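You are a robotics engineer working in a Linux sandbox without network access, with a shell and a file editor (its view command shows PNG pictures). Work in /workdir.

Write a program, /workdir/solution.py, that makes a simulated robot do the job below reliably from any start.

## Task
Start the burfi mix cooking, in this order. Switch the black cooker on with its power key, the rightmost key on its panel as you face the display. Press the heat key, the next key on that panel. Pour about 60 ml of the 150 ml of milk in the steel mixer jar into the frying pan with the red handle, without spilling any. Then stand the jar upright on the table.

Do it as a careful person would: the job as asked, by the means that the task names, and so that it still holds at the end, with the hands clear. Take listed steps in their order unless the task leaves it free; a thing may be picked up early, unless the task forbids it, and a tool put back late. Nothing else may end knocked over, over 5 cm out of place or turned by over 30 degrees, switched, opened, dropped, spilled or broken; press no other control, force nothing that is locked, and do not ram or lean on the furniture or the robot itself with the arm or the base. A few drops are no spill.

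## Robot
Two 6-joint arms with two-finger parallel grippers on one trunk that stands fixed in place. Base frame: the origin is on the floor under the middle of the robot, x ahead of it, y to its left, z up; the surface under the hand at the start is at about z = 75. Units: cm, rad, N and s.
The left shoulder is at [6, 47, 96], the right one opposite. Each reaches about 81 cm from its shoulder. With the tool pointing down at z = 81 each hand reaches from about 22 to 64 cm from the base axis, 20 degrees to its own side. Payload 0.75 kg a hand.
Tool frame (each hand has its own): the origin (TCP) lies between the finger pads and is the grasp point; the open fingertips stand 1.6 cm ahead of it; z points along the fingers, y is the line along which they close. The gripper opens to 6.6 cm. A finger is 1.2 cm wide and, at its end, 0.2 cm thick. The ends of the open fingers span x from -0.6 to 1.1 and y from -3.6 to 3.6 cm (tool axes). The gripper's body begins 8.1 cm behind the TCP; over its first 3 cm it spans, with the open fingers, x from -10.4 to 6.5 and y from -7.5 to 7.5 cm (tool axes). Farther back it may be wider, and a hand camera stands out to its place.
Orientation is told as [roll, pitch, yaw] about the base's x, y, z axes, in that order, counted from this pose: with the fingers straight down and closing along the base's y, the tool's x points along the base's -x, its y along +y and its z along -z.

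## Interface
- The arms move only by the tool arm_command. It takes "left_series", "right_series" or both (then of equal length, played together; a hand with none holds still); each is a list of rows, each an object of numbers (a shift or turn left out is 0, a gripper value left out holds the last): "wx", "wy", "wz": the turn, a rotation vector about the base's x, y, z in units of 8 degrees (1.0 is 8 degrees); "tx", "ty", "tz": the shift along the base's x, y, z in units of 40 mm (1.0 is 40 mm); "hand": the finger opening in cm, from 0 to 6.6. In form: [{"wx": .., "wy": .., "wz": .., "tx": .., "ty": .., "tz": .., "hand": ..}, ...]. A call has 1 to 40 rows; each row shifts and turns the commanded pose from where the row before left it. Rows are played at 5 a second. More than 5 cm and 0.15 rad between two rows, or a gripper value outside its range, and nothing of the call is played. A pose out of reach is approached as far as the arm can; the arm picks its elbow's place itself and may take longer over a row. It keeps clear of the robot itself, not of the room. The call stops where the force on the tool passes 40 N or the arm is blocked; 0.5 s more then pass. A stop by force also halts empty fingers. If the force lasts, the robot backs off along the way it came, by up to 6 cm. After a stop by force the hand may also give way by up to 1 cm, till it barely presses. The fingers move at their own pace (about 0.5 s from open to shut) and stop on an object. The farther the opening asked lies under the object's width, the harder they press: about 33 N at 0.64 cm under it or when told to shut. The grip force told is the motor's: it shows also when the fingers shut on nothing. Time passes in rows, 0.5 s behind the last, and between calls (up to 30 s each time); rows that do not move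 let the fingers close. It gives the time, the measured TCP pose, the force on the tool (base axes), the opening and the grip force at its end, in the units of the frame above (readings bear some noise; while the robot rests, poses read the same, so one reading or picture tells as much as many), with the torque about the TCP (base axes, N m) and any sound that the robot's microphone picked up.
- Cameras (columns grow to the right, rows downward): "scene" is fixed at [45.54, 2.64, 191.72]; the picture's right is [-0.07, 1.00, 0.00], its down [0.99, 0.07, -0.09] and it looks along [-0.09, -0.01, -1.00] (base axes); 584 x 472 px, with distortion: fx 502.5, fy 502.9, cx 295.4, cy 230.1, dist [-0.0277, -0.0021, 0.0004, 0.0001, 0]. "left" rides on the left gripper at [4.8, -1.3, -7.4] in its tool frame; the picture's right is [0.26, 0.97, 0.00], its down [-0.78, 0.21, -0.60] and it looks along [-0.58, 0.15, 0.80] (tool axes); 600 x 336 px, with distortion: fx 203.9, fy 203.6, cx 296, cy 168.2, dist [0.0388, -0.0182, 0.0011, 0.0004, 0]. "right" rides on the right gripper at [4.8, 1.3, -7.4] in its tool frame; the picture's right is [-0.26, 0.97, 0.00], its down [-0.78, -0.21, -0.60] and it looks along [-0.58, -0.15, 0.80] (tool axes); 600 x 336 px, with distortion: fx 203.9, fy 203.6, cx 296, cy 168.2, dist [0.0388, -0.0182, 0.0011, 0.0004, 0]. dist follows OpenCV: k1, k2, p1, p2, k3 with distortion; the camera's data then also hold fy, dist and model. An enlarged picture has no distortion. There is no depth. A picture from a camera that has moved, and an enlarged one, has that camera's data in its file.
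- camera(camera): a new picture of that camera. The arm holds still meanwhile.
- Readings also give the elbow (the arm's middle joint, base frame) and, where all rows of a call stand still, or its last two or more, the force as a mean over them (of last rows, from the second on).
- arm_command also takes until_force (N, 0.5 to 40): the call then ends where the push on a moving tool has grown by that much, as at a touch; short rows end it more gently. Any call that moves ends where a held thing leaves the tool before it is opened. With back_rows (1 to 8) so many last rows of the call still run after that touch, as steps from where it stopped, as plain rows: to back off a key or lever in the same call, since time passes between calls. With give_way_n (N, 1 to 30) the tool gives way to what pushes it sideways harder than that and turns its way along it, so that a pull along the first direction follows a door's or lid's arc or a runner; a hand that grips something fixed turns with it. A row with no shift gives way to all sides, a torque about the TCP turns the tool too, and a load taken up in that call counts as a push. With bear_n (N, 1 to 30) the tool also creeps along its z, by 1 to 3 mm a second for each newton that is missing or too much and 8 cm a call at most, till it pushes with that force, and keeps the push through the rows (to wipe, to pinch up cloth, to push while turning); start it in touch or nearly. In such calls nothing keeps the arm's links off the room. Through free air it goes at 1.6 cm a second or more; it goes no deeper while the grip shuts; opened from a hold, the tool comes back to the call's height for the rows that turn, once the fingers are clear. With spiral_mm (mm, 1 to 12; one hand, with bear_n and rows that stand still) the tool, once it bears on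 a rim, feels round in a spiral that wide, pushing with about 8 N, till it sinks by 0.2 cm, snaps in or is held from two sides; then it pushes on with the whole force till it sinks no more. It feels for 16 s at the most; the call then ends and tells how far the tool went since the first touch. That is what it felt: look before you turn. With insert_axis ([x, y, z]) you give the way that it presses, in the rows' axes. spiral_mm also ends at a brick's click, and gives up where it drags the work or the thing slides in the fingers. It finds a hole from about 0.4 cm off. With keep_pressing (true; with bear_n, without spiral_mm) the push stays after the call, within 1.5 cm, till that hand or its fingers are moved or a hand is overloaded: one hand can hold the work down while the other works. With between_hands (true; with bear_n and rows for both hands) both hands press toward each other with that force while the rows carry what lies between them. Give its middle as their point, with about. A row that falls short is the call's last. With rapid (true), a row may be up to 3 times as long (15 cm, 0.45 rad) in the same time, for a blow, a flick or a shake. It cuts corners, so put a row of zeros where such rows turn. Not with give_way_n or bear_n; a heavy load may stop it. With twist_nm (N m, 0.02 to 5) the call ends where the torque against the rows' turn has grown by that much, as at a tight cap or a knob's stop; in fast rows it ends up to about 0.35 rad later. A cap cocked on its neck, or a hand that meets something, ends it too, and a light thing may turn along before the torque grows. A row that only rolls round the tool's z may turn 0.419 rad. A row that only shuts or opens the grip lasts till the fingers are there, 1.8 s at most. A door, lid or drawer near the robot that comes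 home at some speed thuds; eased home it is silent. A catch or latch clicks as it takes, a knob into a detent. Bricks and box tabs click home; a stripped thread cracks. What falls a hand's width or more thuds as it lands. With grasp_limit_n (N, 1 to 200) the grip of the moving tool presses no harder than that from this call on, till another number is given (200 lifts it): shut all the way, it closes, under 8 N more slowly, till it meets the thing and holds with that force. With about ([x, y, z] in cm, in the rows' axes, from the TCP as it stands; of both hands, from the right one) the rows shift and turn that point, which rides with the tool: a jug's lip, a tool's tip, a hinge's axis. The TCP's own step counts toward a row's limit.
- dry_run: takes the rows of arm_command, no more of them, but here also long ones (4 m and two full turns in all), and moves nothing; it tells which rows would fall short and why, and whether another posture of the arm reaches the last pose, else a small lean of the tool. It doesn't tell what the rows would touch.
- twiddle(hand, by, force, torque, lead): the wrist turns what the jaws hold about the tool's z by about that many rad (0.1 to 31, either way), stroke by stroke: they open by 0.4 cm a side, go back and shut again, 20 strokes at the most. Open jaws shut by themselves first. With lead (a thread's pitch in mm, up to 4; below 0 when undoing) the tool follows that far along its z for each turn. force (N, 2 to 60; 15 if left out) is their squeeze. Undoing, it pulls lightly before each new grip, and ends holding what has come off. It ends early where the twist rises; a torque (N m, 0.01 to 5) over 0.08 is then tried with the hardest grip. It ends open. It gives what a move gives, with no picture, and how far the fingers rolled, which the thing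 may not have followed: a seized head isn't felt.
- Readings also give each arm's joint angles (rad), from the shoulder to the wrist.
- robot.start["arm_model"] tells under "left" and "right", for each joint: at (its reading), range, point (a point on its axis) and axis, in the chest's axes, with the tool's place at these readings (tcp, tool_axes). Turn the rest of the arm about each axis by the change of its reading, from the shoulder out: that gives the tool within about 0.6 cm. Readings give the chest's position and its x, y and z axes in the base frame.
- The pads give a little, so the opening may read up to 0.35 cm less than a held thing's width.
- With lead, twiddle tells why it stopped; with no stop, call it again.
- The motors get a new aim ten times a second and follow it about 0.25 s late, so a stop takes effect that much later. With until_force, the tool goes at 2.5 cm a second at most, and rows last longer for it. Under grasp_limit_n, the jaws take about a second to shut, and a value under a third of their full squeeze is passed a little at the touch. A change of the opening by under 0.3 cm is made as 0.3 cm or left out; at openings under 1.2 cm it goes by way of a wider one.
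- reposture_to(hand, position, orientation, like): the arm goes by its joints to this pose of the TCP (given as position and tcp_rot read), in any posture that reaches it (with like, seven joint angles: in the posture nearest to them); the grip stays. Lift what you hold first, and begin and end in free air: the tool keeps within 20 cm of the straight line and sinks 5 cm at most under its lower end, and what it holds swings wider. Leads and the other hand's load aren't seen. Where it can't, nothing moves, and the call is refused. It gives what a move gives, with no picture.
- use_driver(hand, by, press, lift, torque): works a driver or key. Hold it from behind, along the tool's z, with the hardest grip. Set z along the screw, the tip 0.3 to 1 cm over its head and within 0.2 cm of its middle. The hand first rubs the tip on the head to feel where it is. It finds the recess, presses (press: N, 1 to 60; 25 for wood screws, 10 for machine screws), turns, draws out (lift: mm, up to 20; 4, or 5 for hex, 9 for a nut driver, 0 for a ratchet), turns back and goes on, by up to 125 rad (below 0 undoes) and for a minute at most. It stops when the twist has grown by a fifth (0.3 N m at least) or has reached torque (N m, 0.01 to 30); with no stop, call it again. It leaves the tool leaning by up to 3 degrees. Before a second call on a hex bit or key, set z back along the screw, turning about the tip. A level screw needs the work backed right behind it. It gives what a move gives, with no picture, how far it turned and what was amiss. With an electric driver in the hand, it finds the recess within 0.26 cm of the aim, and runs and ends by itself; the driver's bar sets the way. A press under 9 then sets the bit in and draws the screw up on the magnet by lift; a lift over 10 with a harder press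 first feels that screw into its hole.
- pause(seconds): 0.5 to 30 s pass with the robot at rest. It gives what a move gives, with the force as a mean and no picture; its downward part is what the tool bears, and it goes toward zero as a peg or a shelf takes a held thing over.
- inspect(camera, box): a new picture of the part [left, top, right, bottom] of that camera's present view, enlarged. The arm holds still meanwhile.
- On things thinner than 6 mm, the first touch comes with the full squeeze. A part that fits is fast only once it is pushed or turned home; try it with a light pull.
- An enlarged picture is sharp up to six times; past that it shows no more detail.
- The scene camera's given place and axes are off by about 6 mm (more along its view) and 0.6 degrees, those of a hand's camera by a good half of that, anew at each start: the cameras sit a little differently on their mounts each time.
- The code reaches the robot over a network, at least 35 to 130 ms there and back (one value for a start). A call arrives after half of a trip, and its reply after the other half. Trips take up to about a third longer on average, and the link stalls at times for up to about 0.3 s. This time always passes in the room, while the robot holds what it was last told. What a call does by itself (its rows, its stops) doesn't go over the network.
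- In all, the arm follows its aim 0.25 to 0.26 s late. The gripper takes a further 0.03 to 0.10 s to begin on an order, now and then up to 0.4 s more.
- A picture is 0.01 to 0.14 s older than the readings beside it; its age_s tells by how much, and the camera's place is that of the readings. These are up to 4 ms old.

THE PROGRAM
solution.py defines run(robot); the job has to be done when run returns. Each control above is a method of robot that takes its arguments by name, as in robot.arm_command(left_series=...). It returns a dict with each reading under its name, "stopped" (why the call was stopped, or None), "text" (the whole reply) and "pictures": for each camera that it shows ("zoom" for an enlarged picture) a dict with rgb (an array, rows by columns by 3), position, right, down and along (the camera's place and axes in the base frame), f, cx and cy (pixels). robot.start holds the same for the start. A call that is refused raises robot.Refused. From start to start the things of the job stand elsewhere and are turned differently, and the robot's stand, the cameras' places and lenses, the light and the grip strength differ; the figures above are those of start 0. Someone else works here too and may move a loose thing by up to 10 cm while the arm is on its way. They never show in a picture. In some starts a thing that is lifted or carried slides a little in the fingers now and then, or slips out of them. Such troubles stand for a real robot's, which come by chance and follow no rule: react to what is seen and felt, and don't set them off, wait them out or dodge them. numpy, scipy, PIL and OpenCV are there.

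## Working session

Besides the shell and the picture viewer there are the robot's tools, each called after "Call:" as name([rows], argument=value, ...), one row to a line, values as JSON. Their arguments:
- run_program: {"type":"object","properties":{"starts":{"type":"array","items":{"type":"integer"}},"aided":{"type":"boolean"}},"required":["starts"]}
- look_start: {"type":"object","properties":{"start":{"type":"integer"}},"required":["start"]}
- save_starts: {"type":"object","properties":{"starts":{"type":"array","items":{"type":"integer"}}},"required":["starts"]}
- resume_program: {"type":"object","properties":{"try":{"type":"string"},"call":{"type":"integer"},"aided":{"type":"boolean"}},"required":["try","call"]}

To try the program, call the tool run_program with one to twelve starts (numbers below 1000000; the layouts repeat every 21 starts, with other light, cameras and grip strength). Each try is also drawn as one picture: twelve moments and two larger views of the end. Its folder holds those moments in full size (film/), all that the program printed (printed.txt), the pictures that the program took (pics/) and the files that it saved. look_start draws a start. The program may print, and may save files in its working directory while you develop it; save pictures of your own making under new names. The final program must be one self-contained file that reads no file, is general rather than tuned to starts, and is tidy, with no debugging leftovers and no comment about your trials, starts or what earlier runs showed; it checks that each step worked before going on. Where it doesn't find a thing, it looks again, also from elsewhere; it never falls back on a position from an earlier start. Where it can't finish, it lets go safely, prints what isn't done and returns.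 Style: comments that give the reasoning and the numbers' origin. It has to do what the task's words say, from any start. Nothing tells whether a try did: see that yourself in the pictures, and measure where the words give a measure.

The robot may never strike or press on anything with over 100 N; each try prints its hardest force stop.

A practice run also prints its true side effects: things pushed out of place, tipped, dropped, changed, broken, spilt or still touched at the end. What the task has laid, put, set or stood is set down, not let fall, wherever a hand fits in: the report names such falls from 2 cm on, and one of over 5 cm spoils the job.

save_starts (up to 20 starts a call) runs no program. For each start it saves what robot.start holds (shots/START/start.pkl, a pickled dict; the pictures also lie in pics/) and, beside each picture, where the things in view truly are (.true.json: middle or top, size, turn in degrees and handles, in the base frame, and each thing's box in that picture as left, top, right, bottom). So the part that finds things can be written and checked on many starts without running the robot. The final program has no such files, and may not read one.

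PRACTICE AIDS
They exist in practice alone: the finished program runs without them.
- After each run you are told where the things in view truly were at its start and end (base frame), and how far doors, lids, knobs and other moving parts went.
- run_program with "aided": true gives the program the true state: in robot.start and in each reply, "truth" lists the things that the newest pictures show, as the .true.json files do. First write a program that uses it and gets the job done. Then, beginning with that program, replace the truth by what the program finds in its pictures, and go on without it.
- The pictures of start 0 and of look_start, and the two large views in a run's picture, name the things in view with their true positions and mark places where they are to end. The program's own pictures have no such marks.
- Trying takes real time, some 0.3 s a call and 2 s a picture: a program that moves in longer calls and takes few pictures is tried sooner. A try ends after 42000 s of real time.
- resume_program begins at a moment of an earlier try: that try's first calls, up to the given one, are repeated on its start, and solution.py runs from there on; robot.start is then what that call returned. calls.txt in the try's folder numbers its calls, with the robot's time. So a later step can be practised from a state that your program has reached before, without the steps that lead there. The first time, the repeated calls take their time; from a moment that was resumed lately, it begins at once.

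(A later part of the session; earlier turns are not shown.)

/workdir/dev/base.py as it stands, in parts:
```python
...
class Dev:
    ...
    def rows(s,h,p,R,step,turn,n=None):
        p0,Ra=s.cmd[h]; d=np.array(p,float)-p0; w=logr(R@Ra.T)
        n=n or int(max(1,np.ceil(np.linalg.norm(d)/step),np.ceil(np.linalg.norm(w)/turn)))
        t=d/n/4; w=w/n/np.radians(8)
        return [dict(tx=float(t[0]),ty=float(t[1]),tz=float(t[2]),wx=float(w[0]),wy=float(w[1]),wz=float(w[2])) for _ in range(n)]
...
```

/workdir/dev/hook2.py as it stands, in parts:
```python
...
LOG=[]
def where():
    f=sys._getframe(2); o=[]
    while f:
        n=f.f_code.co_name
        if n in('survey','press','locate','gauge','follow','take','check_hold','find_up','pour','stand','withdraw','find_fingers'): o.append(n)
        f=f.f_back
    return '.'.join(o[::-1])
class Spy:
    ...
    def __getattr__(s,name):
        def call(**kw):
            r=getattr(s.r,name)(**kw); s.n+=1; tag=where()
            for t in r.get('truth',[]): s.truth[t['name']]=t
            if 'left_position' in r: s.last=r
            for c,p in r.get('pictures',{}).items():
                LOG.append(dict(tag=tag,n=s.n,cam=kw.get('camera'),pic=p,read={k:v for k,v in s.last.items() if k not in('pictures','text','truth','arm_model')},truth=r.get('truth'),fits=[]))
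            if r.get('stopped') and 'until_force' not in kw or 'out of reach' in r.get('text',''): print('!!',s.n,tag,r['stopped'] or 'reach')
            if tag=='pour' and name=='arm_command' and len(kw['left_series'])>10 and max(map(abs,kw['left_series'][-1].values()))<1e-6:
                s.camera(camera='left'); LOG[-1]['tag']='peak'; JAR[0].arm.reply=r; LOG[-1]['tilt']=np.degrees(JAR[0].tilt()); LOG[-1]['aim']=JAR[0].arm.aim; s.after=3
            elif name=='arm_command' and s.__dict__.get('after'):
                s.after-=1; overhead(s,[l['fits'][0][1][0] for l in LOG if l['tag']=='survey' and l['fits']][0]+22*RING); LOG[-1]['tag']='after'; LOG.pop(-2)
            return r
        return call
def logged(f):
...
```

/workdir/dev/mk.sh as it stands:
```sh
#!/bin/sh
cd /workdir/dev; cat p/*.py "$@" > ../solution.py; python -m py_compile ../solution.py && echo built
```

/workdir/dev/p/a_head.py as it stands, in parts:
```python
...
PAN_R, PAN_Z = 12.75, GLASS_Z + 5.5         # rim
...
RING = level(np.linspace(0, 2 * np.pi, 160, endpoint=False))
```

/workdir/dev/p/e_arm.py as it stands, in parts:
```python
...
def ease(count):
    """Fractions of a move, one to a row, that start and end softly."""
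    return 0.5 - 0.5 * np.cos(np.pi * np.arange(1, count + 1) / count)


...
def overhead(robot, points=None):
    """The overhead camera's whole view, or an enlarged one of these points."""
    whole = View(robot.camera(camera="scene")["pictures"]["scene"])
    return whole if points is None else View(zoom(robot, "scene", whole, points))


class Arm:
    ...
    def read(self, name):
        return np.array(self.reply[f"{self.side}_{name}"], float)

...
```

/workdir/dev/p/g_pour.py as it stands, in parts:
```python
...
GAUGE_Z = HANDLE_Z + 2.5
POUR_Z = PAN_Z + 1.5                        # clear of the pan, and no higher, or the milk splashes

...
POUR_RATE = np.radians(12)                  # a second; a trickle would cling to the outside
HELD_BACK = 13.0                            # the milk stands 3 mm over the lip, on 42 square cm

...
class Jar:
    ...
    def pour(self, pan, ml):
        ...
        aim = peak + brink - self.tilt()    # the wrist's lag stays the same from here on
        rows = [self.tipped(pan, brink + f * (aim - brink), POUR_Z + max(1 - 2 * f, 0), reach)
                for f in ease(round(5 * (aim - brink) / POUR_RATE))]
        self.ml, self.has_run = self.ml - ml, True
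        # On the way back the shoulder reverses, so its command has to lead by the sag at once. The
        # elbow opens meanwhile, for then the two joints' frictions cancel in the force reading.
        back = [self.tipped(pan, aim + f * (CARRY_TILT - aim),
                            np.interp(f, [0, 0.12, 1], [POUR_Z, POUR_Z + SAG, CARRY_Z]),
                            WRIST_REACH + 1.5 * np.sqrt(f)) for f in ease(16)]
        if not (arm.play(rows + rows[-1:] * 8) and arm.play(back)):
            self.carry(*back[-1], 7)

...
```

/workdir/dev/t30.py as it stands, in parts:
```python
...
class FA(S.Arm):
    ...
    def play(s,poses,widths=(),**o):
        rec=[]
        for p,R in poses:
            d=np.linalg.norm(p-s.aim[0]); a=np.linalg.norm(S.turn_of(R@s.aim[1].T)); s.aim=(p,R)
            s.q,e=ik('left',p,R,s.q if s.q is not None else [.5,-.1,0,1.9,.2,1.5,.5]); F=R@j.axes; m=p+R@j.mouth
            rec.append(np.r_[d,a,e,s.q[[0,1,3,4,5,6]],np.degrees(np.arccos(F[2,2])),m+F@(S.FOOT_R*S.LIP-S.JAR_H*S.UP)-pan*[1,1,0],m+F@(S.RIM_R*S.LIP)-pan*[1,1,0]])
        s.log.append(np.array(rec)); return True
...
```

View /workdir/view/a.png

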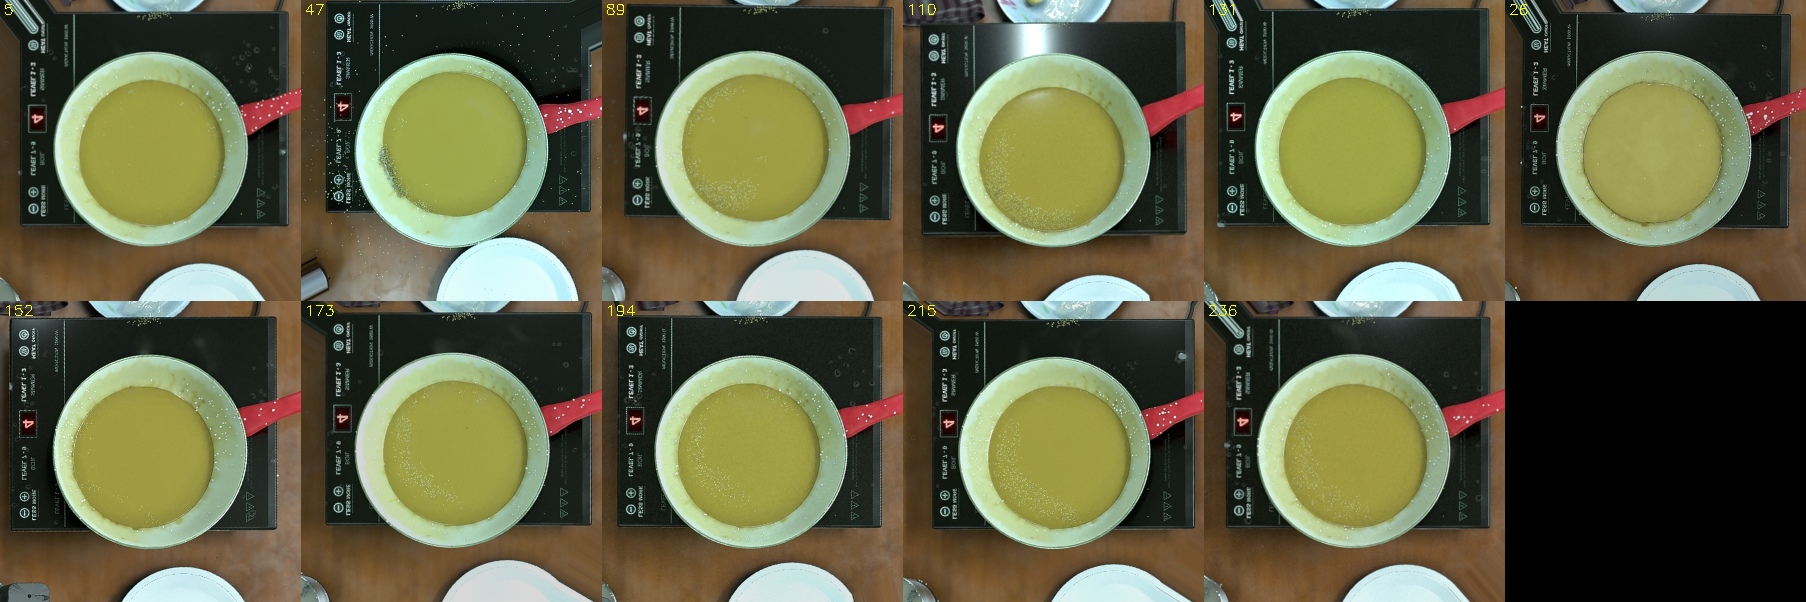

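```bash
cd /workdir/dev && python - <<'E'
s=open('p/g_pour.py').read()
s=s.replace("WRIST_REACH + 1.5 * np.sqrt(f)) for f in ease(16)]","WRIST_REACH + 1.5 * np.sqrt(f)) for f in ease(16) ** 0.7]")
s=s.replace("if not (arm.play(rows + rows[-1:] * 8) and arm.play(back)):","if not arm.play(rows + rows[-1:] * 2 + back):")
s=s.replace("HELD_BACK = 13.0 ","HELD_BACK = 25.0 ").replace("POUR_Z = PAN_Z + 1.5 ","POUR_Z = PAN_Z + 3.5 ")
open('p/g_pour.py','w').write(s)
s=open('hook2.py').read()
a=s.index("            if tag=='pour' and name=='arm_command' and len"); b=s.index("            return r\n")
s=s[:a]+'''            if name=='arm_command' and sys._getframe(2).f_code.co_name=='pour': s.after=3
            if name=='arm_command' and s.__dict__.get('after'):
                s.after-=1; overhead(s,[l['fits'][0][1][0] for l in LOG if l['tag']=='survey' and l['fits']][0]+22*RING); LOG[-1]['tag']='after'; LOG.pop(-2)
'''+s[b:]
s=s.replace("'find_fingers'): o.append(n)","'find_fingers') and n not in o: o.append(n)")
open('hook2.py','w').write(s)
E
./mk.sh hook2.py; python t30.py 0 5 9
```

```text
built
0 max step [2.56 0.09 0.  ] j4 min 1.02 j6 0.66..1.53 j7 max 2.88 gauge foot [-11.76   6.58  92.  ] peak lip [-12.37  13.06 104.61] foot [-13.16  11.18  94.7 ]
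5 max step [2.17 0.09 0.  ] j4 min 1.02 j6 0.61..1.54 j7 max 2.91 gauge foot [-10.75   3.72  92.  ] peak lip [ -7.18   2.83 104.61] foot [-7.77  0.88 94.7 ]
9 max step [2.17 0.09 0.  ] j4 min 1.02 j6 0.60..1.61 j7 max 2.94 gauge foot [-11.62   4.71  92.  ] peak lip [ -2.01  -4.98 104.61] foot [-2.52 -6.95 94.7 ]
```

Call:
run_program(starts=[5,26,47,152,10,31,13,21], aided=true)

```text
start 5: the program ran to its end; ended at 99 s after 81 calls; force stops 0; side effects: none; picture: runs/023_start5/film.png
truly, at the start (base frame, cm): power key middle [31.5, -12.5, 81.1], slid to -0.0 (shut 0.0, open 0.0); heat key middle [31.5, -10.2, 81.1], slid to -0.0 (shut 0.0, open 0.0); mixer jar middle [24.9, 26.8, 80.1], turned 10.0 degrees; frying pan middle [51.5, 1.5, 85.4], turned -48.0 degrees; minus key middle [31.4, 12.5, 81.1], slid to -0.0 (shut 0.0, open 0.0); plus key middle [31.4, 10.2, 81.1], slid to -0.0 (shut 0.0, open 0.0); induction cooker middle [48.2, 0.0, 78.1], turned 90.0 degrees; checked towel middle [30.5, -29.2, 75.4], its own corners [[36.2, -39.8, 75.1], [36.0, -17.4, 75.1], [24.1, -19.0, 76.3], [24.4, -40.9, 75.7]], 34% lying open; ghee lump middle [46.2, -22.2, 76.3]; flowered plate middle [48.7, -24.1, 76.0], turned 90.0 degrees; white plate middle [54.9, 30.5, 76.0], turned 90.0 degrees; polythene sheet middle [52.3, -21.7, 76.4], its own corners [[58.5, -25.9, 77.1], [51.3, -14.4, 77.6], [51.4, -15.7, 77.7], [56.8, -25.8, 79.7]], 44% lying open; wooden paddle middle [38.2, 46.3, 75.5], turned 90.0 degrees; mixer jar lid middle [27.8, 47.5, 76.9], turned 90.0 degrees
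truly, at the end (base frame, cm): power key middle [31.5, -12.5, 81.1], slid to -0.0 (shut 0.0, open 0.0); heat key middle [31.5, -10.2, 81.1], slid to -0.0 (shut 0.0, open 0.0); mixer jar middle [24.8, 26.8, 80.1], turned 5.0 degrees; frying pan middle [51.5, 1.5, 85.4], turned -48.0 degrees; minus key middle [31.4, 12.5, 81.1], slid to -0.0 (shut 0.0, open 0.0); plus key middle [31.4, 10.2, 81.1], slid to -0.0 (shut 0.0, open 0.0); steel tumbler middle [30.5, -51.0, 80.0], turned 90.0 degrees; ghee jar lid middle [29.5, -61.5, 84.4], turned -110.0 degrees; mixer jar lid middle [27.8, 47.5, 76.9], turned 90.0 degrees; checked towel middle [30.5, -29.2, 75.4], its own corners [[36.2, -39.8, 75.1], [36.0, -17.4, 75.1], [24.1, -19.0, 76.3], [24.4, -40.9, 75.7]], 34% lying open; ghee jar middle [29.5, -61.5, 79.9], turned -110.0 degrees; wooden paddle middle [38.2, 46.3, 75.5], turned 90.0 degrees; speed knob middle [28.4, 57.7, 80.0], turned to 0.0 degrees (shut 0.0, open 120.0); cardamom jar lid middle [31.0, -71.5, 83.2], turned -120.0 degrees; peanut bowl middle [49.0, -45.5, 77.1], turned 90.0 degrees; cardamom jar middle [31.0, -71.5, 79.3], turned -120.0 degrees
truly, parts that move: power key slides from 0 (shut) to 0 (open) mm: -0 at the start, -0 to -0 on the way, -0 at the end; heat key slides from 0 (shut) to 0 (open) mm: -0 at the start, -0 to -0 on the way, -0 at the end; minus key slides from 0 (shut) to 0 (open) mm: -0 at the start, -0 to -0 on the way, -0 at the end; plus key slides from 0 (shut) to 0 (open) mm: -0 at the start, -0 to -0 on the way, -0 at the end; speed knob turns from 0 (shut) to 120 (open) degrees: 0 at the start, 0 to 0 on the way, 0 at the end; grinding rotor turns from 0 (shut) to 360 (open) degrees: 0 at the start, 0 to 0 on the way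, 0 at the end
Both keys were pressed, 56 ml were poured, and the jar stands upright.

start 26: the program ran to its end; ended at 99 s after 81 calls; force stops 0; side effects: none; picture: runs/023_start26/film.png
truly, at the start (base frame, cm): power key middle [31.5, -12.5, 81.1], slid to -0.0 (shut 0.0, open 0.0); heat key middle [31.5, -10.2, 81.1], slid to -0.0 (shut 0.0, open 0.0); mixer jar middle [24.9, 26.8, 80.1], turned 10.0 degrees; frying pan middle [51.5, 1.5, 85.4], turned -48.0 degrees; minus key middle [31.4, 12.5, 81.1], slid to -0.0 (shut 0.0, open 0.0); plus key middle [31.4, 10.2, 81.1], slid to -0.0 (shut 0.0, open 0.0); induction cooker middle [48.2, 0.0, 78.1], turned 90.0 degrees; checked towel middle [30.5, -29.2, 75.4], its own corners [[36.2, -39.8, 75.1], [36.0, -17.4, 75.1], [24.1, -19.0, 76.3], [24.4, -40.9, 75.7]], 34% lying open; ghee lump middle [46.2, -22.2, 76.3]; flowered plate middle [48.7, -24.1, 76.0], turned 90.0 degrees; polythene sheet middle [52.3, -21.7, 76.4], its own corners [[58.5, -25.9, 77.1], [51.3, -14.4, 77.6], [51.4, -15.7, 77.7], [56.8, -25.8, 79.7]], 44% lying open; white plate middle [54.9, 30.5, 76.0], turned 90.0 degrees; wooden paddle middle [38.2, 46.3, 75.5], turned 90.0 degrees; mixer jar lid middle [27.8, 47.5, 76.9], turned 90.0 degrees
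truly, at the end (base frame, cm): power key middle [31.5, -12.5, 81.1], slid to -0.0 (shut 0.0, open 0.0); heat key middle [31.5, -10.2, 81.1], slid to -0.0 (shut 0.0, open 0.0); mixer jar middle [24.8, 26.5, 80.1], turned 5.0 degrees; frying pan middle [51.5, 1.5, 85.4], turned -48.0 degrees; minus key middle [31.4, 12.5, 81.1], slid to -0.0 (shut 0.0, open 0.0); plus key middle [31.4, 10.2, 81.1], slid to -0.0 (shut 0.0, open 0.0); steel tumbler middle [30.5, -51.0, 80.0], turned 90.0 degrees; ghee jar lid middle [29.5, -61.5, 84.4], turned -110.0 degrees; mixer jar lid middle [27.8, 47.5, 76.9], turned 90.0 degrees; checked towel middle [30.5, -29.2, 75.4], its own corners [[36.2, -39.8, 75.1], [36.0, -17.4, 75.1], [24.1, -19.0, 76.3], [24.4, -40.9, 75.7]], 34% lying open; ghee jar middle [29.5, -61.5, 79.9], turned -110.0 degrees; wooden paddle middle [38.2, 46.3, 75.5], turned 90.0 degrees; speed knob middle [28.4, 57.7, 80.0], turned to 0.0 degrees (shut 0.0, open 120.0); cardamom jar lid middle [31.0, -71.5, 83.2], turned -120.0 degrees; peanut bowl middle [49.0, -45.5, 77.1], turned 90.0 degrees; cardamom jar middle [31.0, -71.5, 79.3], turned -120.0 degrees
truly, parts that move: power key slides from 0 (shut) to 0 (open) mm: -0 at the start, -0 to -0 on the way, -0 at the end; heat key slides from 0 (shut) to 0 (open) mm: -0 at the start, -0 to -0 on the way, -0 at the end; minus key slides from 0 (shut) to 0 (open) mm: -0 at the start, -0 to -0 on the way, -0 at the end; plus key slides from 0 (shut) to 0 (open) mm: -0 at the start, -0 to -0 on the way, -0 at the end; speed knob turns from 0 (shut) to 120 (open) degrees: 0 at the start, 0 to 0 on the way, 0 at the end; grinding rotor turns from 0 (shut) to 360 (open) degrees: -0 at the start, -0 to -0 on the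 way, 0 at the end
Both keys were pressed, 53 ml were poured, and the jar stands upright.

start 47: the program ran to its end; ended at 108 s after 80 calls; force stops 0; side effects: none; picture: runs/023_start47/film.png
truly, at the start (base frame, cm): power key middle [31.5, -12.5, 81.1], slid to -0.0 (shut 0.0, open 0.0); heat key middle [31.5, -10.2, 81.1], slid to -0.0 (shut 0.0, open 0.0); mixer jar middle [24.9, 26.8, 80.1], turned 10.0 degrees; frying pan middle [51.5, 1.5, 85.4], turned -48.0 degrees; minus key middle [31.5, 12.5, 81.1], slid to -0.0 (shut 0.0, open 0.0); plus key middle [31.5, 10.2, 81.1], slid to -0.0 (shut 0.0, open 0.0); induction cooker middle [48.2, 0.0, 78.1], turned 90.0 degrees; checked towel middle [30.5, -29.2, 75.4], its own corners [[36.2, -39.8, 75.1], [35.9, -17.4, 75.1], [24.0, -19.0, 76.3], [24.4, -40.9, 75.7]], 34% lying open; ghee lump middle [46.2, -22.2, 76.3]; flowered plate middle [48.7, -24.1, 76.0], turned 90.0 degrees; polythene sheet middle [52.3, -21.7, 76.4], its own corners [[58.5, -25.9, 77.1], [51.3, -14.4, 77.6], [51.4, -15.7, 77.7], [56.8, -25.8, 79.7]], 44% lying open
truly, at the end (base frame, cm): power key middle [31.4, -12.5, 81.1], slid to -0.0 (shut 0.0, open 0.0); heat key middle [31.4, -10.2, 81.1], slid to -0.0 (shut 0.0, open 0.0); mixer jar middle [24.8, 26.6, 80.1], turned 7.0 degrees; frying pan middle [51.5, 1.5, 85.4], turned -48.0 degrees; grinding rotor middle [24.8, 26.6, 79.0], turned to -0.0 degrees (shut 0.0, open 360.0); minus key middle [31.5, 12.5, 81.1], slid to -0.0 (shut 0.0, open 0.0); plus key middle [31.5, 10.2, 81.1], slid to -0.0 (shut 0.0, open 0.0); steel tumbler middle [30.5, -51.0, 80.0], turned 90.0 degrees; ghee jar lid middle [29.5, -61.5, 84.4], turned -110.0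 degrees; mixer jar lid middle [27.8, 47.5, 76.9], turned 90.0 degrees; checked towel middle [30.5, -29.2, 75.4], its own corners [[36.2, -39.8, 75.1], [35.9, -17.4, 75.1], [24.0, -19.0, 76.3], [24.4, -40.9, 75.7]], 34% lying open; ghee jar middle [29.5, -61.5, 79.9], turned -110.0 degrees; wooden paddle middle [38.2, 46.2, 75.5], turned 90.0 degrees; speed knob middle [28.4, 57.7, 80.0], turned to 0.0 degrees (shut 0.0, open 120.0); cardamom jar lid middle [31.0, -71.5, 83.2], turned -120.0 degrees; peanut bowl middle [49.0, -45.5, 77.1], turned 90.0 degrees
truly, parts that move: power key slides from 0 (shut) to 0 (open) mm: -0 at the start, -0 to -0 on the way, -0 at the end; heat key slides from 0 (shut) to 0 (open) mm: -0 at the start, -0 to -0 on the way, -0 at the end; minus key slides from 0 (shut) to 0 (open) mm: -0 at the start, -0 to -0 on the way, -0 at the end; plus key slides from 0 (shut) to 0 (open) mm: -0 at the start, -0 to -0 on the way, -0 at the end; speed knob turns from 0 (shut) to 120 (open) degrees: 0 at the start, 0 to 0 on the way, 0 at the end; grinding rotor turns from 0 (shut) to 360 (open) degrees: 0 at the start, 0 to 0 on the way, -0 at the end
Both keys were pressed, 56 ml were poured, and the jar stands upright.

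start 152: the program ran to its end; ended at 101 s after 81 calls; force stops 0; side effects: none; picture: runs/023_start152/film.png
truly, at the start (base frame, cm): power key middle [31.5, -12.5, 81.1], slid to -0.0 (shut 0.0, open 0.0); heat key middle [31.5, -10.2, 81.1], slid to -0.0 (shut 0.0, open 0.0); mixer jar middle [24.9, 26.8, 80.1], turned 10.0 degrees; frying pan middle [51.5, 1.5, 85.4], turned -48.0 degrees; minus key middle [31.4, 12.5, 81.1], slid to -0.0 (shut 0.0, open 0.0); plus key middle [31.4, 10.2, 81.1], slid to -0.0 (shut 0.0, open 0.0); checked towel middle [30.5, -29.2, 75.4], its own corners [[36.2, -39.8, 75.1], [36.0, -17.4, 75.1], [24.1, -19.0, 76.3], [24.4, -40.9, 75.7]], 34% lying open; white plate middle [54.9, 30.5, 76.0], turned 90.0 degrees; induction cooker middle [48.2, 0.0, 78.1], turned 90.0 degrees; ghee lump middle [46.2, -22.2, 76.3]; wooden paddle middle [38.2, 46.3, 75.5], turned 90.0 degrees; flowered plate middle [48.7, -24.1, 76.0], turned 90.0 degrees; mixer jar lid middle [27.8, 47.5, 76.9], turned 90.0 degrees; polythene sheet middle [52.3, -21.7, 76.4], its own corners [[58.5, -25.9, 77.1], [51.3, -14.4, 77.6], [51.4, -15.7, 77.7], [56.8, -25.8, 79.7]], 44% lying open; burfi portion middle [46.7, 49.9, 77.1]; speed knob middle [28.4, 57.7, 80.0], turned to 0.0 degrees (shut 0.0, open 120.0)
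truly, at the end (base frame, cm): power key middle [31.5, -12.5, 81.1], slid to -0.0 (shut 0.0, open 0.0); heat key middle [31.5, -10.2, 81.1], slid to -0.0 (shut 0.0, open 0.0); mixer jar middle [24.9, 26.5, 80.1], turned 3.0 degrees; frying pan middle [51.5, 1.5, 85.4], turned -48.0 degrees; minus key middle [31.4, 12.5, 81.1], slid to -0.0 (shut 0.0, open 0.0); plus key middle [31.4, 10.2, 81.1], slid to -0.0 (shut 0.0, open 0.0); steel tumbler middle [30.5, -51.0, 80.0], turned 90.0 degrees; ghee jar lid middle [29.5, -61.5, 84.4], turned -110.0 degrees; mixer jar lid middle [27.8, 47.5, 76.9], turned 90.0 degrees; checked towel middle [30.5, -29.2, 75.4], its own corners [[36.2, -39.8, 75.1], [36.0, -17.4, 75.1], [24.1, -19.0, 76.3], [24.4, -40.9, 75.7]], 34% lying open; ghee jar middle [29.5, -61.5, 79.9], turned -110.0 degrees; wooden paddle middle [38.2, 46.3, 75.5], turned 90.0 degrees; speed knob middle [28.4, 57.7, 80.0], turned to 0.0 degrees (shut 0.0, open 120.0); cardamom jar lid middle [31.0, -71.5, 83.2], turned -120.0 degrees; peanut bowl middle [49.0, -45.5, 77.1], turned 90.0 degrees; cardamom jar middle [31.0, -71.5, 79.3], turned -120.0 degrees
truly, parts that move: power key slides from 0 (shut) to 0 (open) mm: -0 at the start, -0 to -0 on the way, -0 at the end; heat key slides from 0 (shut) to 0 (open) mm: -0 at the start, -0 to -0 on the way, -0 at the end; minus key slides from 0 (shut) to 0 (open) mm: -0 at the start, -0 to -0 on the way, -0 at the end; plus key slides from 0 (shut) to 0 (open) mm: -0 at the start, -0 to -0 on the way, -0 at the end; speed knob turns from 0 (shut) to 120 (open) degrees: 0 at the start, 0 to 0 on the way, 0 at the end; grinding rotor turns from 0 (shut) to 360 (open) degrees: -0 at the start, -0 to -0 on the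 way, 0 at the end
Both keys were pressed, 58 ml were poured, and the jar stands upright.

start 10: the program ran to its end; ended at 105 s after 81 calls; force stops 0; side effects: none; picture: runs/023_start10/film.png
truly, at the start (base frame, cm): power key middle [31.5, -7.5, 81.1], slid to -0.0 (shut 0.0, open 0.0); heat key middle [31.5, -5.2, 81.1], slid to -0.0 (shut 0.0, open 0.0); mixer jar middle [28.6, 38.3, 80.1], turned 92.0 degrees; frying pan middle [47.6, 10.6, 85.4], turned 174.0 degrees; plus key middle [31.5, 15.2, 81.1], slid to -0.0 (shut 0.0, open 0.0); minus key middle [31.5, 17.5, 81.1], slid to -0.0 (shut 0.0, open 0.0); induction cooker middle [48.2, 5.0, 78.1], turned 90.0 degrees; checked towel middle [30.5, -24.2, 75.4], its own corners [[36.2, -34.8, 75.1], [35.9, -12.4, 75.1], [24.0, -14.0, 76.3], [24.4, -35.9, 75.7]], 34% lying open; ghee lump middle [46.2, -17.2, 76.3]; flowered plate middle [48.7, -19.1, 76.0], turned 90.0 degrees; polythene sheet middle [52.3, -16.7, 76.4], its own corners [[58.5, -20.9, 77.1], [51.3, -9.4, 77.6], [51.4, -10.7, 77.7], [56.8, -20.8, 79.7]], 44% lying open; wooden paddle middle [38.2, 51.2, 75.5], turned 90.0 degrees; white plate middle [54.9, 35.5, 76.0], turned 90.0 degrees; mixer jar lid middle [27.8, 52.5, 76.9], turned 90.0 degrees
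truly, at the end (base frame, cm): power key middle [31.4, -7.5, 81.1], slid to -0.0 (shut 0.0, open 0.0); heat key middle [31.4, -5.2, 81.1], slid to -0.0 (shut 0.0, open 0.0); mixer jar middle [28.8, 38.1, 80.1], turned 84.0 degrees; frying pan middle [47.6, 10.6, 85.4], turned 174.0 degrees; ghee jar lid middle [29.5, -56.5, 84.4], turned -110.0 degrees; mixer jar lid middle [27.8, 52.5, 76.9], turned 90.0 degrees; steel tumbler middle [30.5, -46.0, 80.0], turned 90.0 degrees; minus key middle [31.5, 17.5, 81.1], slid to -0.0 (shut 0.0, open 0.0); wooden paddle middle [38.2, 51.2, 75.5], turned 90.0 degrees; plus key middle [31.5, 15.2, 81.1], slid to -0.0 (shut 0.0, open 0.0); speed knob middle [28.4, 62.7, 80.0], turned to 0.0 degrees (shut 0.0, open 120.0); ghee jar middle [29.5, -56.5, 79.9], turned -110.0 degrees; cardamom jar lid middle [31.0, -66.5, 83.2], turned -120.0 degrees; checked towel middle [30.5, -24.2, 75.4], its own corners [[36.2, -34.8, 75.1], [35.9, -12.4, 75.1], [24.0, -14.0, 76.3], [24.4, -35.9, 75.7]], 34% lying open; burfi portion middle [46.8, 54.9, 77.1]; cardamom jar middle [31.0, -66.5, 79.3], turned -120.0 degrees
truly, parts that move: power key slides from 0 (shut) to 0 (open) mm: -0 at the start, -0 to -0 on the way, -0 at the end; heat key slides from 0 (shut) to 0 (open) mm: -0 at the start, -0 to -0 on the way, -0 at the end; plus key slides from 0 (shut) to 0 (open) mm: -0 at the start, -0 to -0 on the way, -0 at the end; minus key slides from 0 (shut) to 0 (open) mm: -0 at the start, -0 to -0 on the way, -0 at the end; speed knob turns from 0 (shut) to 120 (open) degrees: 0 at the start, 0 to 0 on the way, 0 at the end; grinding rotor turns from 0 (shut) to 360 (open) degrees: -0.1 at the start, -0.1 to -0 on the way, -0 at the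 end
Both keys were pressed, 62 ml were poured, and the jar stands upright.

start 31: the program ran to its end; ended at 103 s after 81 calls; force stops 0; side effects: none; picture: runs/023_start31/film.png
truly, at the start (base frame, cm): power key middle [31.5, -7.5, 81.1], slid to -0.0 (shut 0.0, open 0.0); heat key middle [31.5, -5.2, 81.1], slid to -0.0 (shut 0.0, open 0.0); mixer jar middle [28.6, 38.3, 80.1], turned 92.0 degrees; frying pan middle [47.6, 10.6, 85.4], turned 174.0 degrees; plus key middle [31.4, 15.2, 81.1], slid to -0.0 (shut 0.0, open 0.0); minus key middle [31.4, 17.5, 81.1], slid to -0.0 (shut 0.0, open 0.0); checked towel middle [30.5, -24.2, 75.4], its own corners [[36.2, -34.8, 75.1], [35.9, -12.4, 75.1], [24.1, -14.0, 76.3], [24.4, -35.9, 75.7]], 34% lying open; induction cooker middle [48.2, 5.0, 78.1], turned 90.0 degrees; ghee lump middle [46.2, -17.2, 76.3]; flowered plate middle [48.7, -19.1, 76.0], turned 90.0 degrees; polythene sheet middle [52.3, -16.7, 76.4], its own corners [[58.5, -20.9, 77.1], [51.3, -9.4, 77.6], [51.4, -10.7, 77.7], [56.8, -20.8, 79.7]], 44% lying open
truly, at the end (base frame, cm): power key middle [31.5, -7.5, 81.1], slid to -0.0 (shut 0.0, open 0.0); heat key middle [31.5, -5.2, 81.1], slid to -0.0 (shut 0.0, open 0.0); mixer jar middle [28.7, 38.0, 80.1], turned 81.0 degrees; frying pan middle [47.6, 10.6, 85.4], turned 174.0 degrees; ghee jar lid middle [29.5, -56.5, 84.4], turned -110.0 degrees; mixer jar lid middle [27.8, 52.5, 76.9], turned 90.0 degrees; steel tumbler middle [30.5, -46.0, 80.0], turned 90.0 degrees; minus key middle [31.4, 17.5, 81.1], slid to -0.0 (shut 0.0, open 0.0); wooden paddle middle [38.2, 51.3, 75.5], turned 90.0 degrees; plus key middle [31.4, 15.2, 81.1], slid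 to -0.0 (shut 0.0, open 0.0); speed knob middle [28.4, 62.7, 80.0], turned to 0.0 degrees (shut 0.0, open 120.0); ghee jar middle [29.5, -56.5, 79.9], turned -110.0 degrees; cardamom jar lid middle [31.0, -66.5, 83.2], turned -120.0 degrees; checked towel middle [30.5, -24.2, 75.4], its own corners [[36.2, -34.8, 75.1], [35.9, -12.4, 75.1], [24.1, -14.0, 76.3], [24.4, -35.9, 75.7]], 34% lying open; burfi portion middle [46.7, 54.9, 77.1]; cardamom jar middle [31.0, -66.5, 79.3], turned -120.0 degrees
truly, parts that move: power key slides from 0 (shut) to 0 (open) mm: -0 at the start, -0 to -0 on the way, -0 at the end; heat key slides from 0 (shut) to 0 (open) mm: -0 at the start, -0 to -0 on the way, -0 at the end; plus key slides from 0 (shut) to 0 (open) mm: -0 at the start, -0 to -0 on the way, -0 at the end; minus key slides from 0 (shut) to 0 (open) mm: -0 at the start, -0 to -0 on the way, -0 at the end; speed knob turns from 0 (shut) to 120 (open) degrees: 0 at the start, 0 to 0 on the way, 0 at the end; grinding rotor turns from 0 (shut) to 360 (open) degrees: -1.1 at the start, -1.2 to -1.1 on the way, -1.1 at the end
Both keys were pressed, 65 ml were poured, and the jar stands upright.

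start 13: the program ran to its end; ended at 102 s after 81 calls; force stops 0; side effects: spilled 2 ml, and the words allow no drop; picture: runs/023_start13/film.png
truly, at the start (base frame, cm): power key middle [31.5, -12.5, 81.1], slid to -0.0 (shut 0.0, open 0.0); heat key middle [31.5, -10.2, 81.1], slid to -0.0 (shut 0.0, open 0.0); mixer jar middle [26.9, 25.6, 80.1], turned 86.0 degrees; frying pan middle [54.2, 1.5, 85.4], turned -116.0 degrees; minus key middle [31.5, 12.5, 81.1], slid to -0.0 (shut 0.0, open 0.0); plus key middle [31.5, 10.2, 81.1], slid to -0.0 (shut 0.0, open 0.0); induction cooker middle [48.2, 0.0, 78.1], turned 90.0 degrees; checked towel middle [30.5, -29.2, 75.4], its own corners [[36.2, -39.8, 75.1], [35.9, -17.4, 75.1], [24.0, -19.0, 76.3], [24.4, -40.9, 75.7]], 34% lying open; ghee lump middle [46.2, -22.2, 76.3]; flowered plate middle [48.7, -24.1, 76.0], turned 90.0 degrees; polythene sheet middle [52.3, -21.7, 76.4], its own corners [[58.5, -25.9, 77.1], [51.3, -14.4, 77.6], [51.4, -15.7, 77.7], [56.8, -25.8, 79.7]], 44% lying open; white plate middle [54.9, 30.5, 76.0], turned 90.0 degrees; wooden paddle middle [38.2, 46.2, 75.5], turned 90.0 degrees; mixer jar lid middle [27.8, 47.5, 76.9], turned 90.0 degrees
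truly, at the end (base frame, cm): power key middle [31.5, -12.5, 81.1], slid to -0.0 (shut 0.0, open 0.0); heat key middle [31.5, -10.2, 81.1], slid to -0.0 (shut 0.0, open 0.0); mixer jar middle [26.8, 25.3, 80.1], turned 83.0 degrees; frying pan middle [54.2, 1.5, 85.4], turned -116.0 degrees; grinding rotor middle [26.8, 25.3, 79.0], turned to 0.0 degrees (shut 0.0, open 360.0); minus key middle [31.5, 12.5, 81.1], slid to -0.0 (shut 0.0, open 0.0); plus key middle [31.5, 10.2, 81.1], slid to -0.0 (shut 0.0, open 0.0); steel tumbler middle [30.5, -51.0, 80.0], turned 90.0 degrees; ghee jar lid middle [29.5, -61.5, 84.4], turned -110.0 degrees; mixer jar lid middle [27.8, 47.5, 76.9], turned 90.0 degrees; checked towel middle [30.5, -29.2, 75.4], its own corners [[36.2, -39.8, 75.1], [35.9, -17.4, 75.1], [24.0, -19.0, 76.3], [24.4, -40.9, 75.7]], 34% lying open; ghee jar middle [29.5, -61.5, 79.9], turned -110.0 degrees; wooden paddle middle [38.2, 46.2, 75.5], turned 90.0 degrees; speed knob middle [28.4, 57.7, 80.0], turned to 0.0 degrees (shut 0.0, open 120.0); cardamom jar lid middle [31.0, -71.5, 83.2], turned -120.0 degrees; peanut bowl middle [49.0, -45.5, 77.1], turned 90.0 degrees
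truly, parts that move: power key slides from 0 (shut) to 0 (open) mm: -0 at the start, -0 to -0 on the way, -0 at the end; heat key slides from 0 (shut) to 0 (open) mm: -0 at the start, -0 to -0 on the way, -0 at the end; minus key slides from 0 (shut) to 0 (open) mm: -0 at the start, -0 to -0 on the way, -0 at the end; plus key slides from 0 (shut) to 0 (open) mm: -0 at the start, -0 to -0 on the way, -0 at the end; speed knob turns from 0 (shut) to 120 (open) degrees: 0 at the start, 0 to 0 on the way, 0 at the end; grinding rotor turns from 0 (shut) to 360 (open) degrees: 0 at the start, 0 to 0 on the way, 0 at the end
Both keys were pressed, 66 ml were poured, and the jar stands upright.

start 21: the program ran to its end; ended at 175 s after 124 calls; force stops 1, the hardest at 40 N; side effects: none; picture: runs/023_start21/film.png
truly, at the start (base frame, cm): power key middle [31.5, -17.5, 81.1], slid to -0.0 (shut 0.0, open 0.0); heat key middle [31.5, -15.2, 81.1], slid to -0.0 (shut 0.0, open 0.0); mixer jar middle [27.9, 24.8, 80.1], turned 78.0 degrees; frying pan middle [52.8, -3.2, 85.4], turned 41.0 degrees; minus key middle [31.5, 7.5, 81.1], slid to -0.0 (shut 0.0, open 0.0); plus key middle [31.5, 5.2, 81.1], slid to -0.0 (shut 0.0, open 0.0); induction cooker middle [48.2, -5.0, 78.1], turned 90.0 degrees; checked towel middle [30.5, -34.2, 75.4], its own corners [[36.2, -44.8, 75.1], [35.9, -22.4, 75.1], [24.0, -24.0, 76.3], [24.4, -45.9, 75.7]], 34% lying open; ghee lump middle [46.2, -27.2, 76.3]; flowered plate middle [48.7, -29.1, 76.0], turned 90.0 degrees; polythene sheet middle [52.3, -26.7, 76.4], its own corners [[58.5, -30.9, 77.1], [51.3, -19.4, 77.6], [51.4, -20.7, 77.7], [56.8, -30.8, 79.7]], 44% lying open
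truly, at the end (base frame, cm): power key middle [31.5, -17.5, 81.1], slid to -0.0 (shut 0.0, open 0.0); heat key middle [31.5, -15.2, 81.1], slid to -0.0 (shut 0.0, open 0.0); mixer jar middle [27.7, 24.6, 80.1], turned 60.0 degrees; frying pan middle [52.8, -3.2, 85.4], turned 41.0 degrees; minus key middle [31.5, 7.5, 81.1], slid to -0.0 (shut 0.0, open 0.0); plus key middle [31.5, 5.2, 81.1], slid to -0.0 (shut 0.0, open 0.0); mixer jar lid middle [27.8, 42.5, 76.9], turned 90.0 degrees; steel tumbler middle [30.5, -56.0, 80.0], turned 90.0 degrees; checked towel middle [30.5, -34.2, 75.4], its own corners [[36.2, -44.8, 75.1], [35.9, -22.4, 75.1], [24.0, -24.0, 76.3], [24.4, -45.9, 75.7]], 34% lying open; wooden paddle middle [38.2, 41.2, 75.5], turned 90.0 degrees; ghee jar lid middle [29.5, -66.5, 84.4], turned -110.0 degrees; speed knob middle [28.4, 52.7, 80.0], turned to 0.0 degrees (shut 0.0, open 120.0); ghee jar middle [29.5, -66.5, 79.9], turned -110.0 degrees; burfi portion middle [46.8, 44.9, 77.1]; ghee lump middle [46.2, -27.2, 76.3]; peanut bowl middle [49.0, -50.5, 77.1], turned 90.0 degrees
truly, parts that move: power key slides from 0 (shut) to 0 (open) mm: -0 at the start, -0 to -0 on the way, -0 at the end; heat key slides from 0 (shut) to 0 (open) mm: -0 at the start, -0 to -0 on the way, -0 at the end; minus key slides from 0 (shut) to 0 (open) mm: -0 at the start, -0 to -0 on the way, -0 at the end; plus key slides from 0 (shut) to 0 (open) mm: -0 at the start, -0 to -0 on the way, -0 at the end; speed knob turns from 0 (shut) to 120 (open) degrees: 0 at the start, 0 to 0 on the way, 0 at the end; grinding rotor turns from 0 (shut) to 360 (open) degrees: 0.1 at the start, -0.3 to 0.1 on the way, -0.1 at the end
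!! 60 pour stopped in row 19 (left hand): the force on the tool passed its limit at 40 N (the readings are from after the stop); the commanded pose is now the measured one
Both keys were pressed, 57 ml were poured, and the jar stands upright.
```

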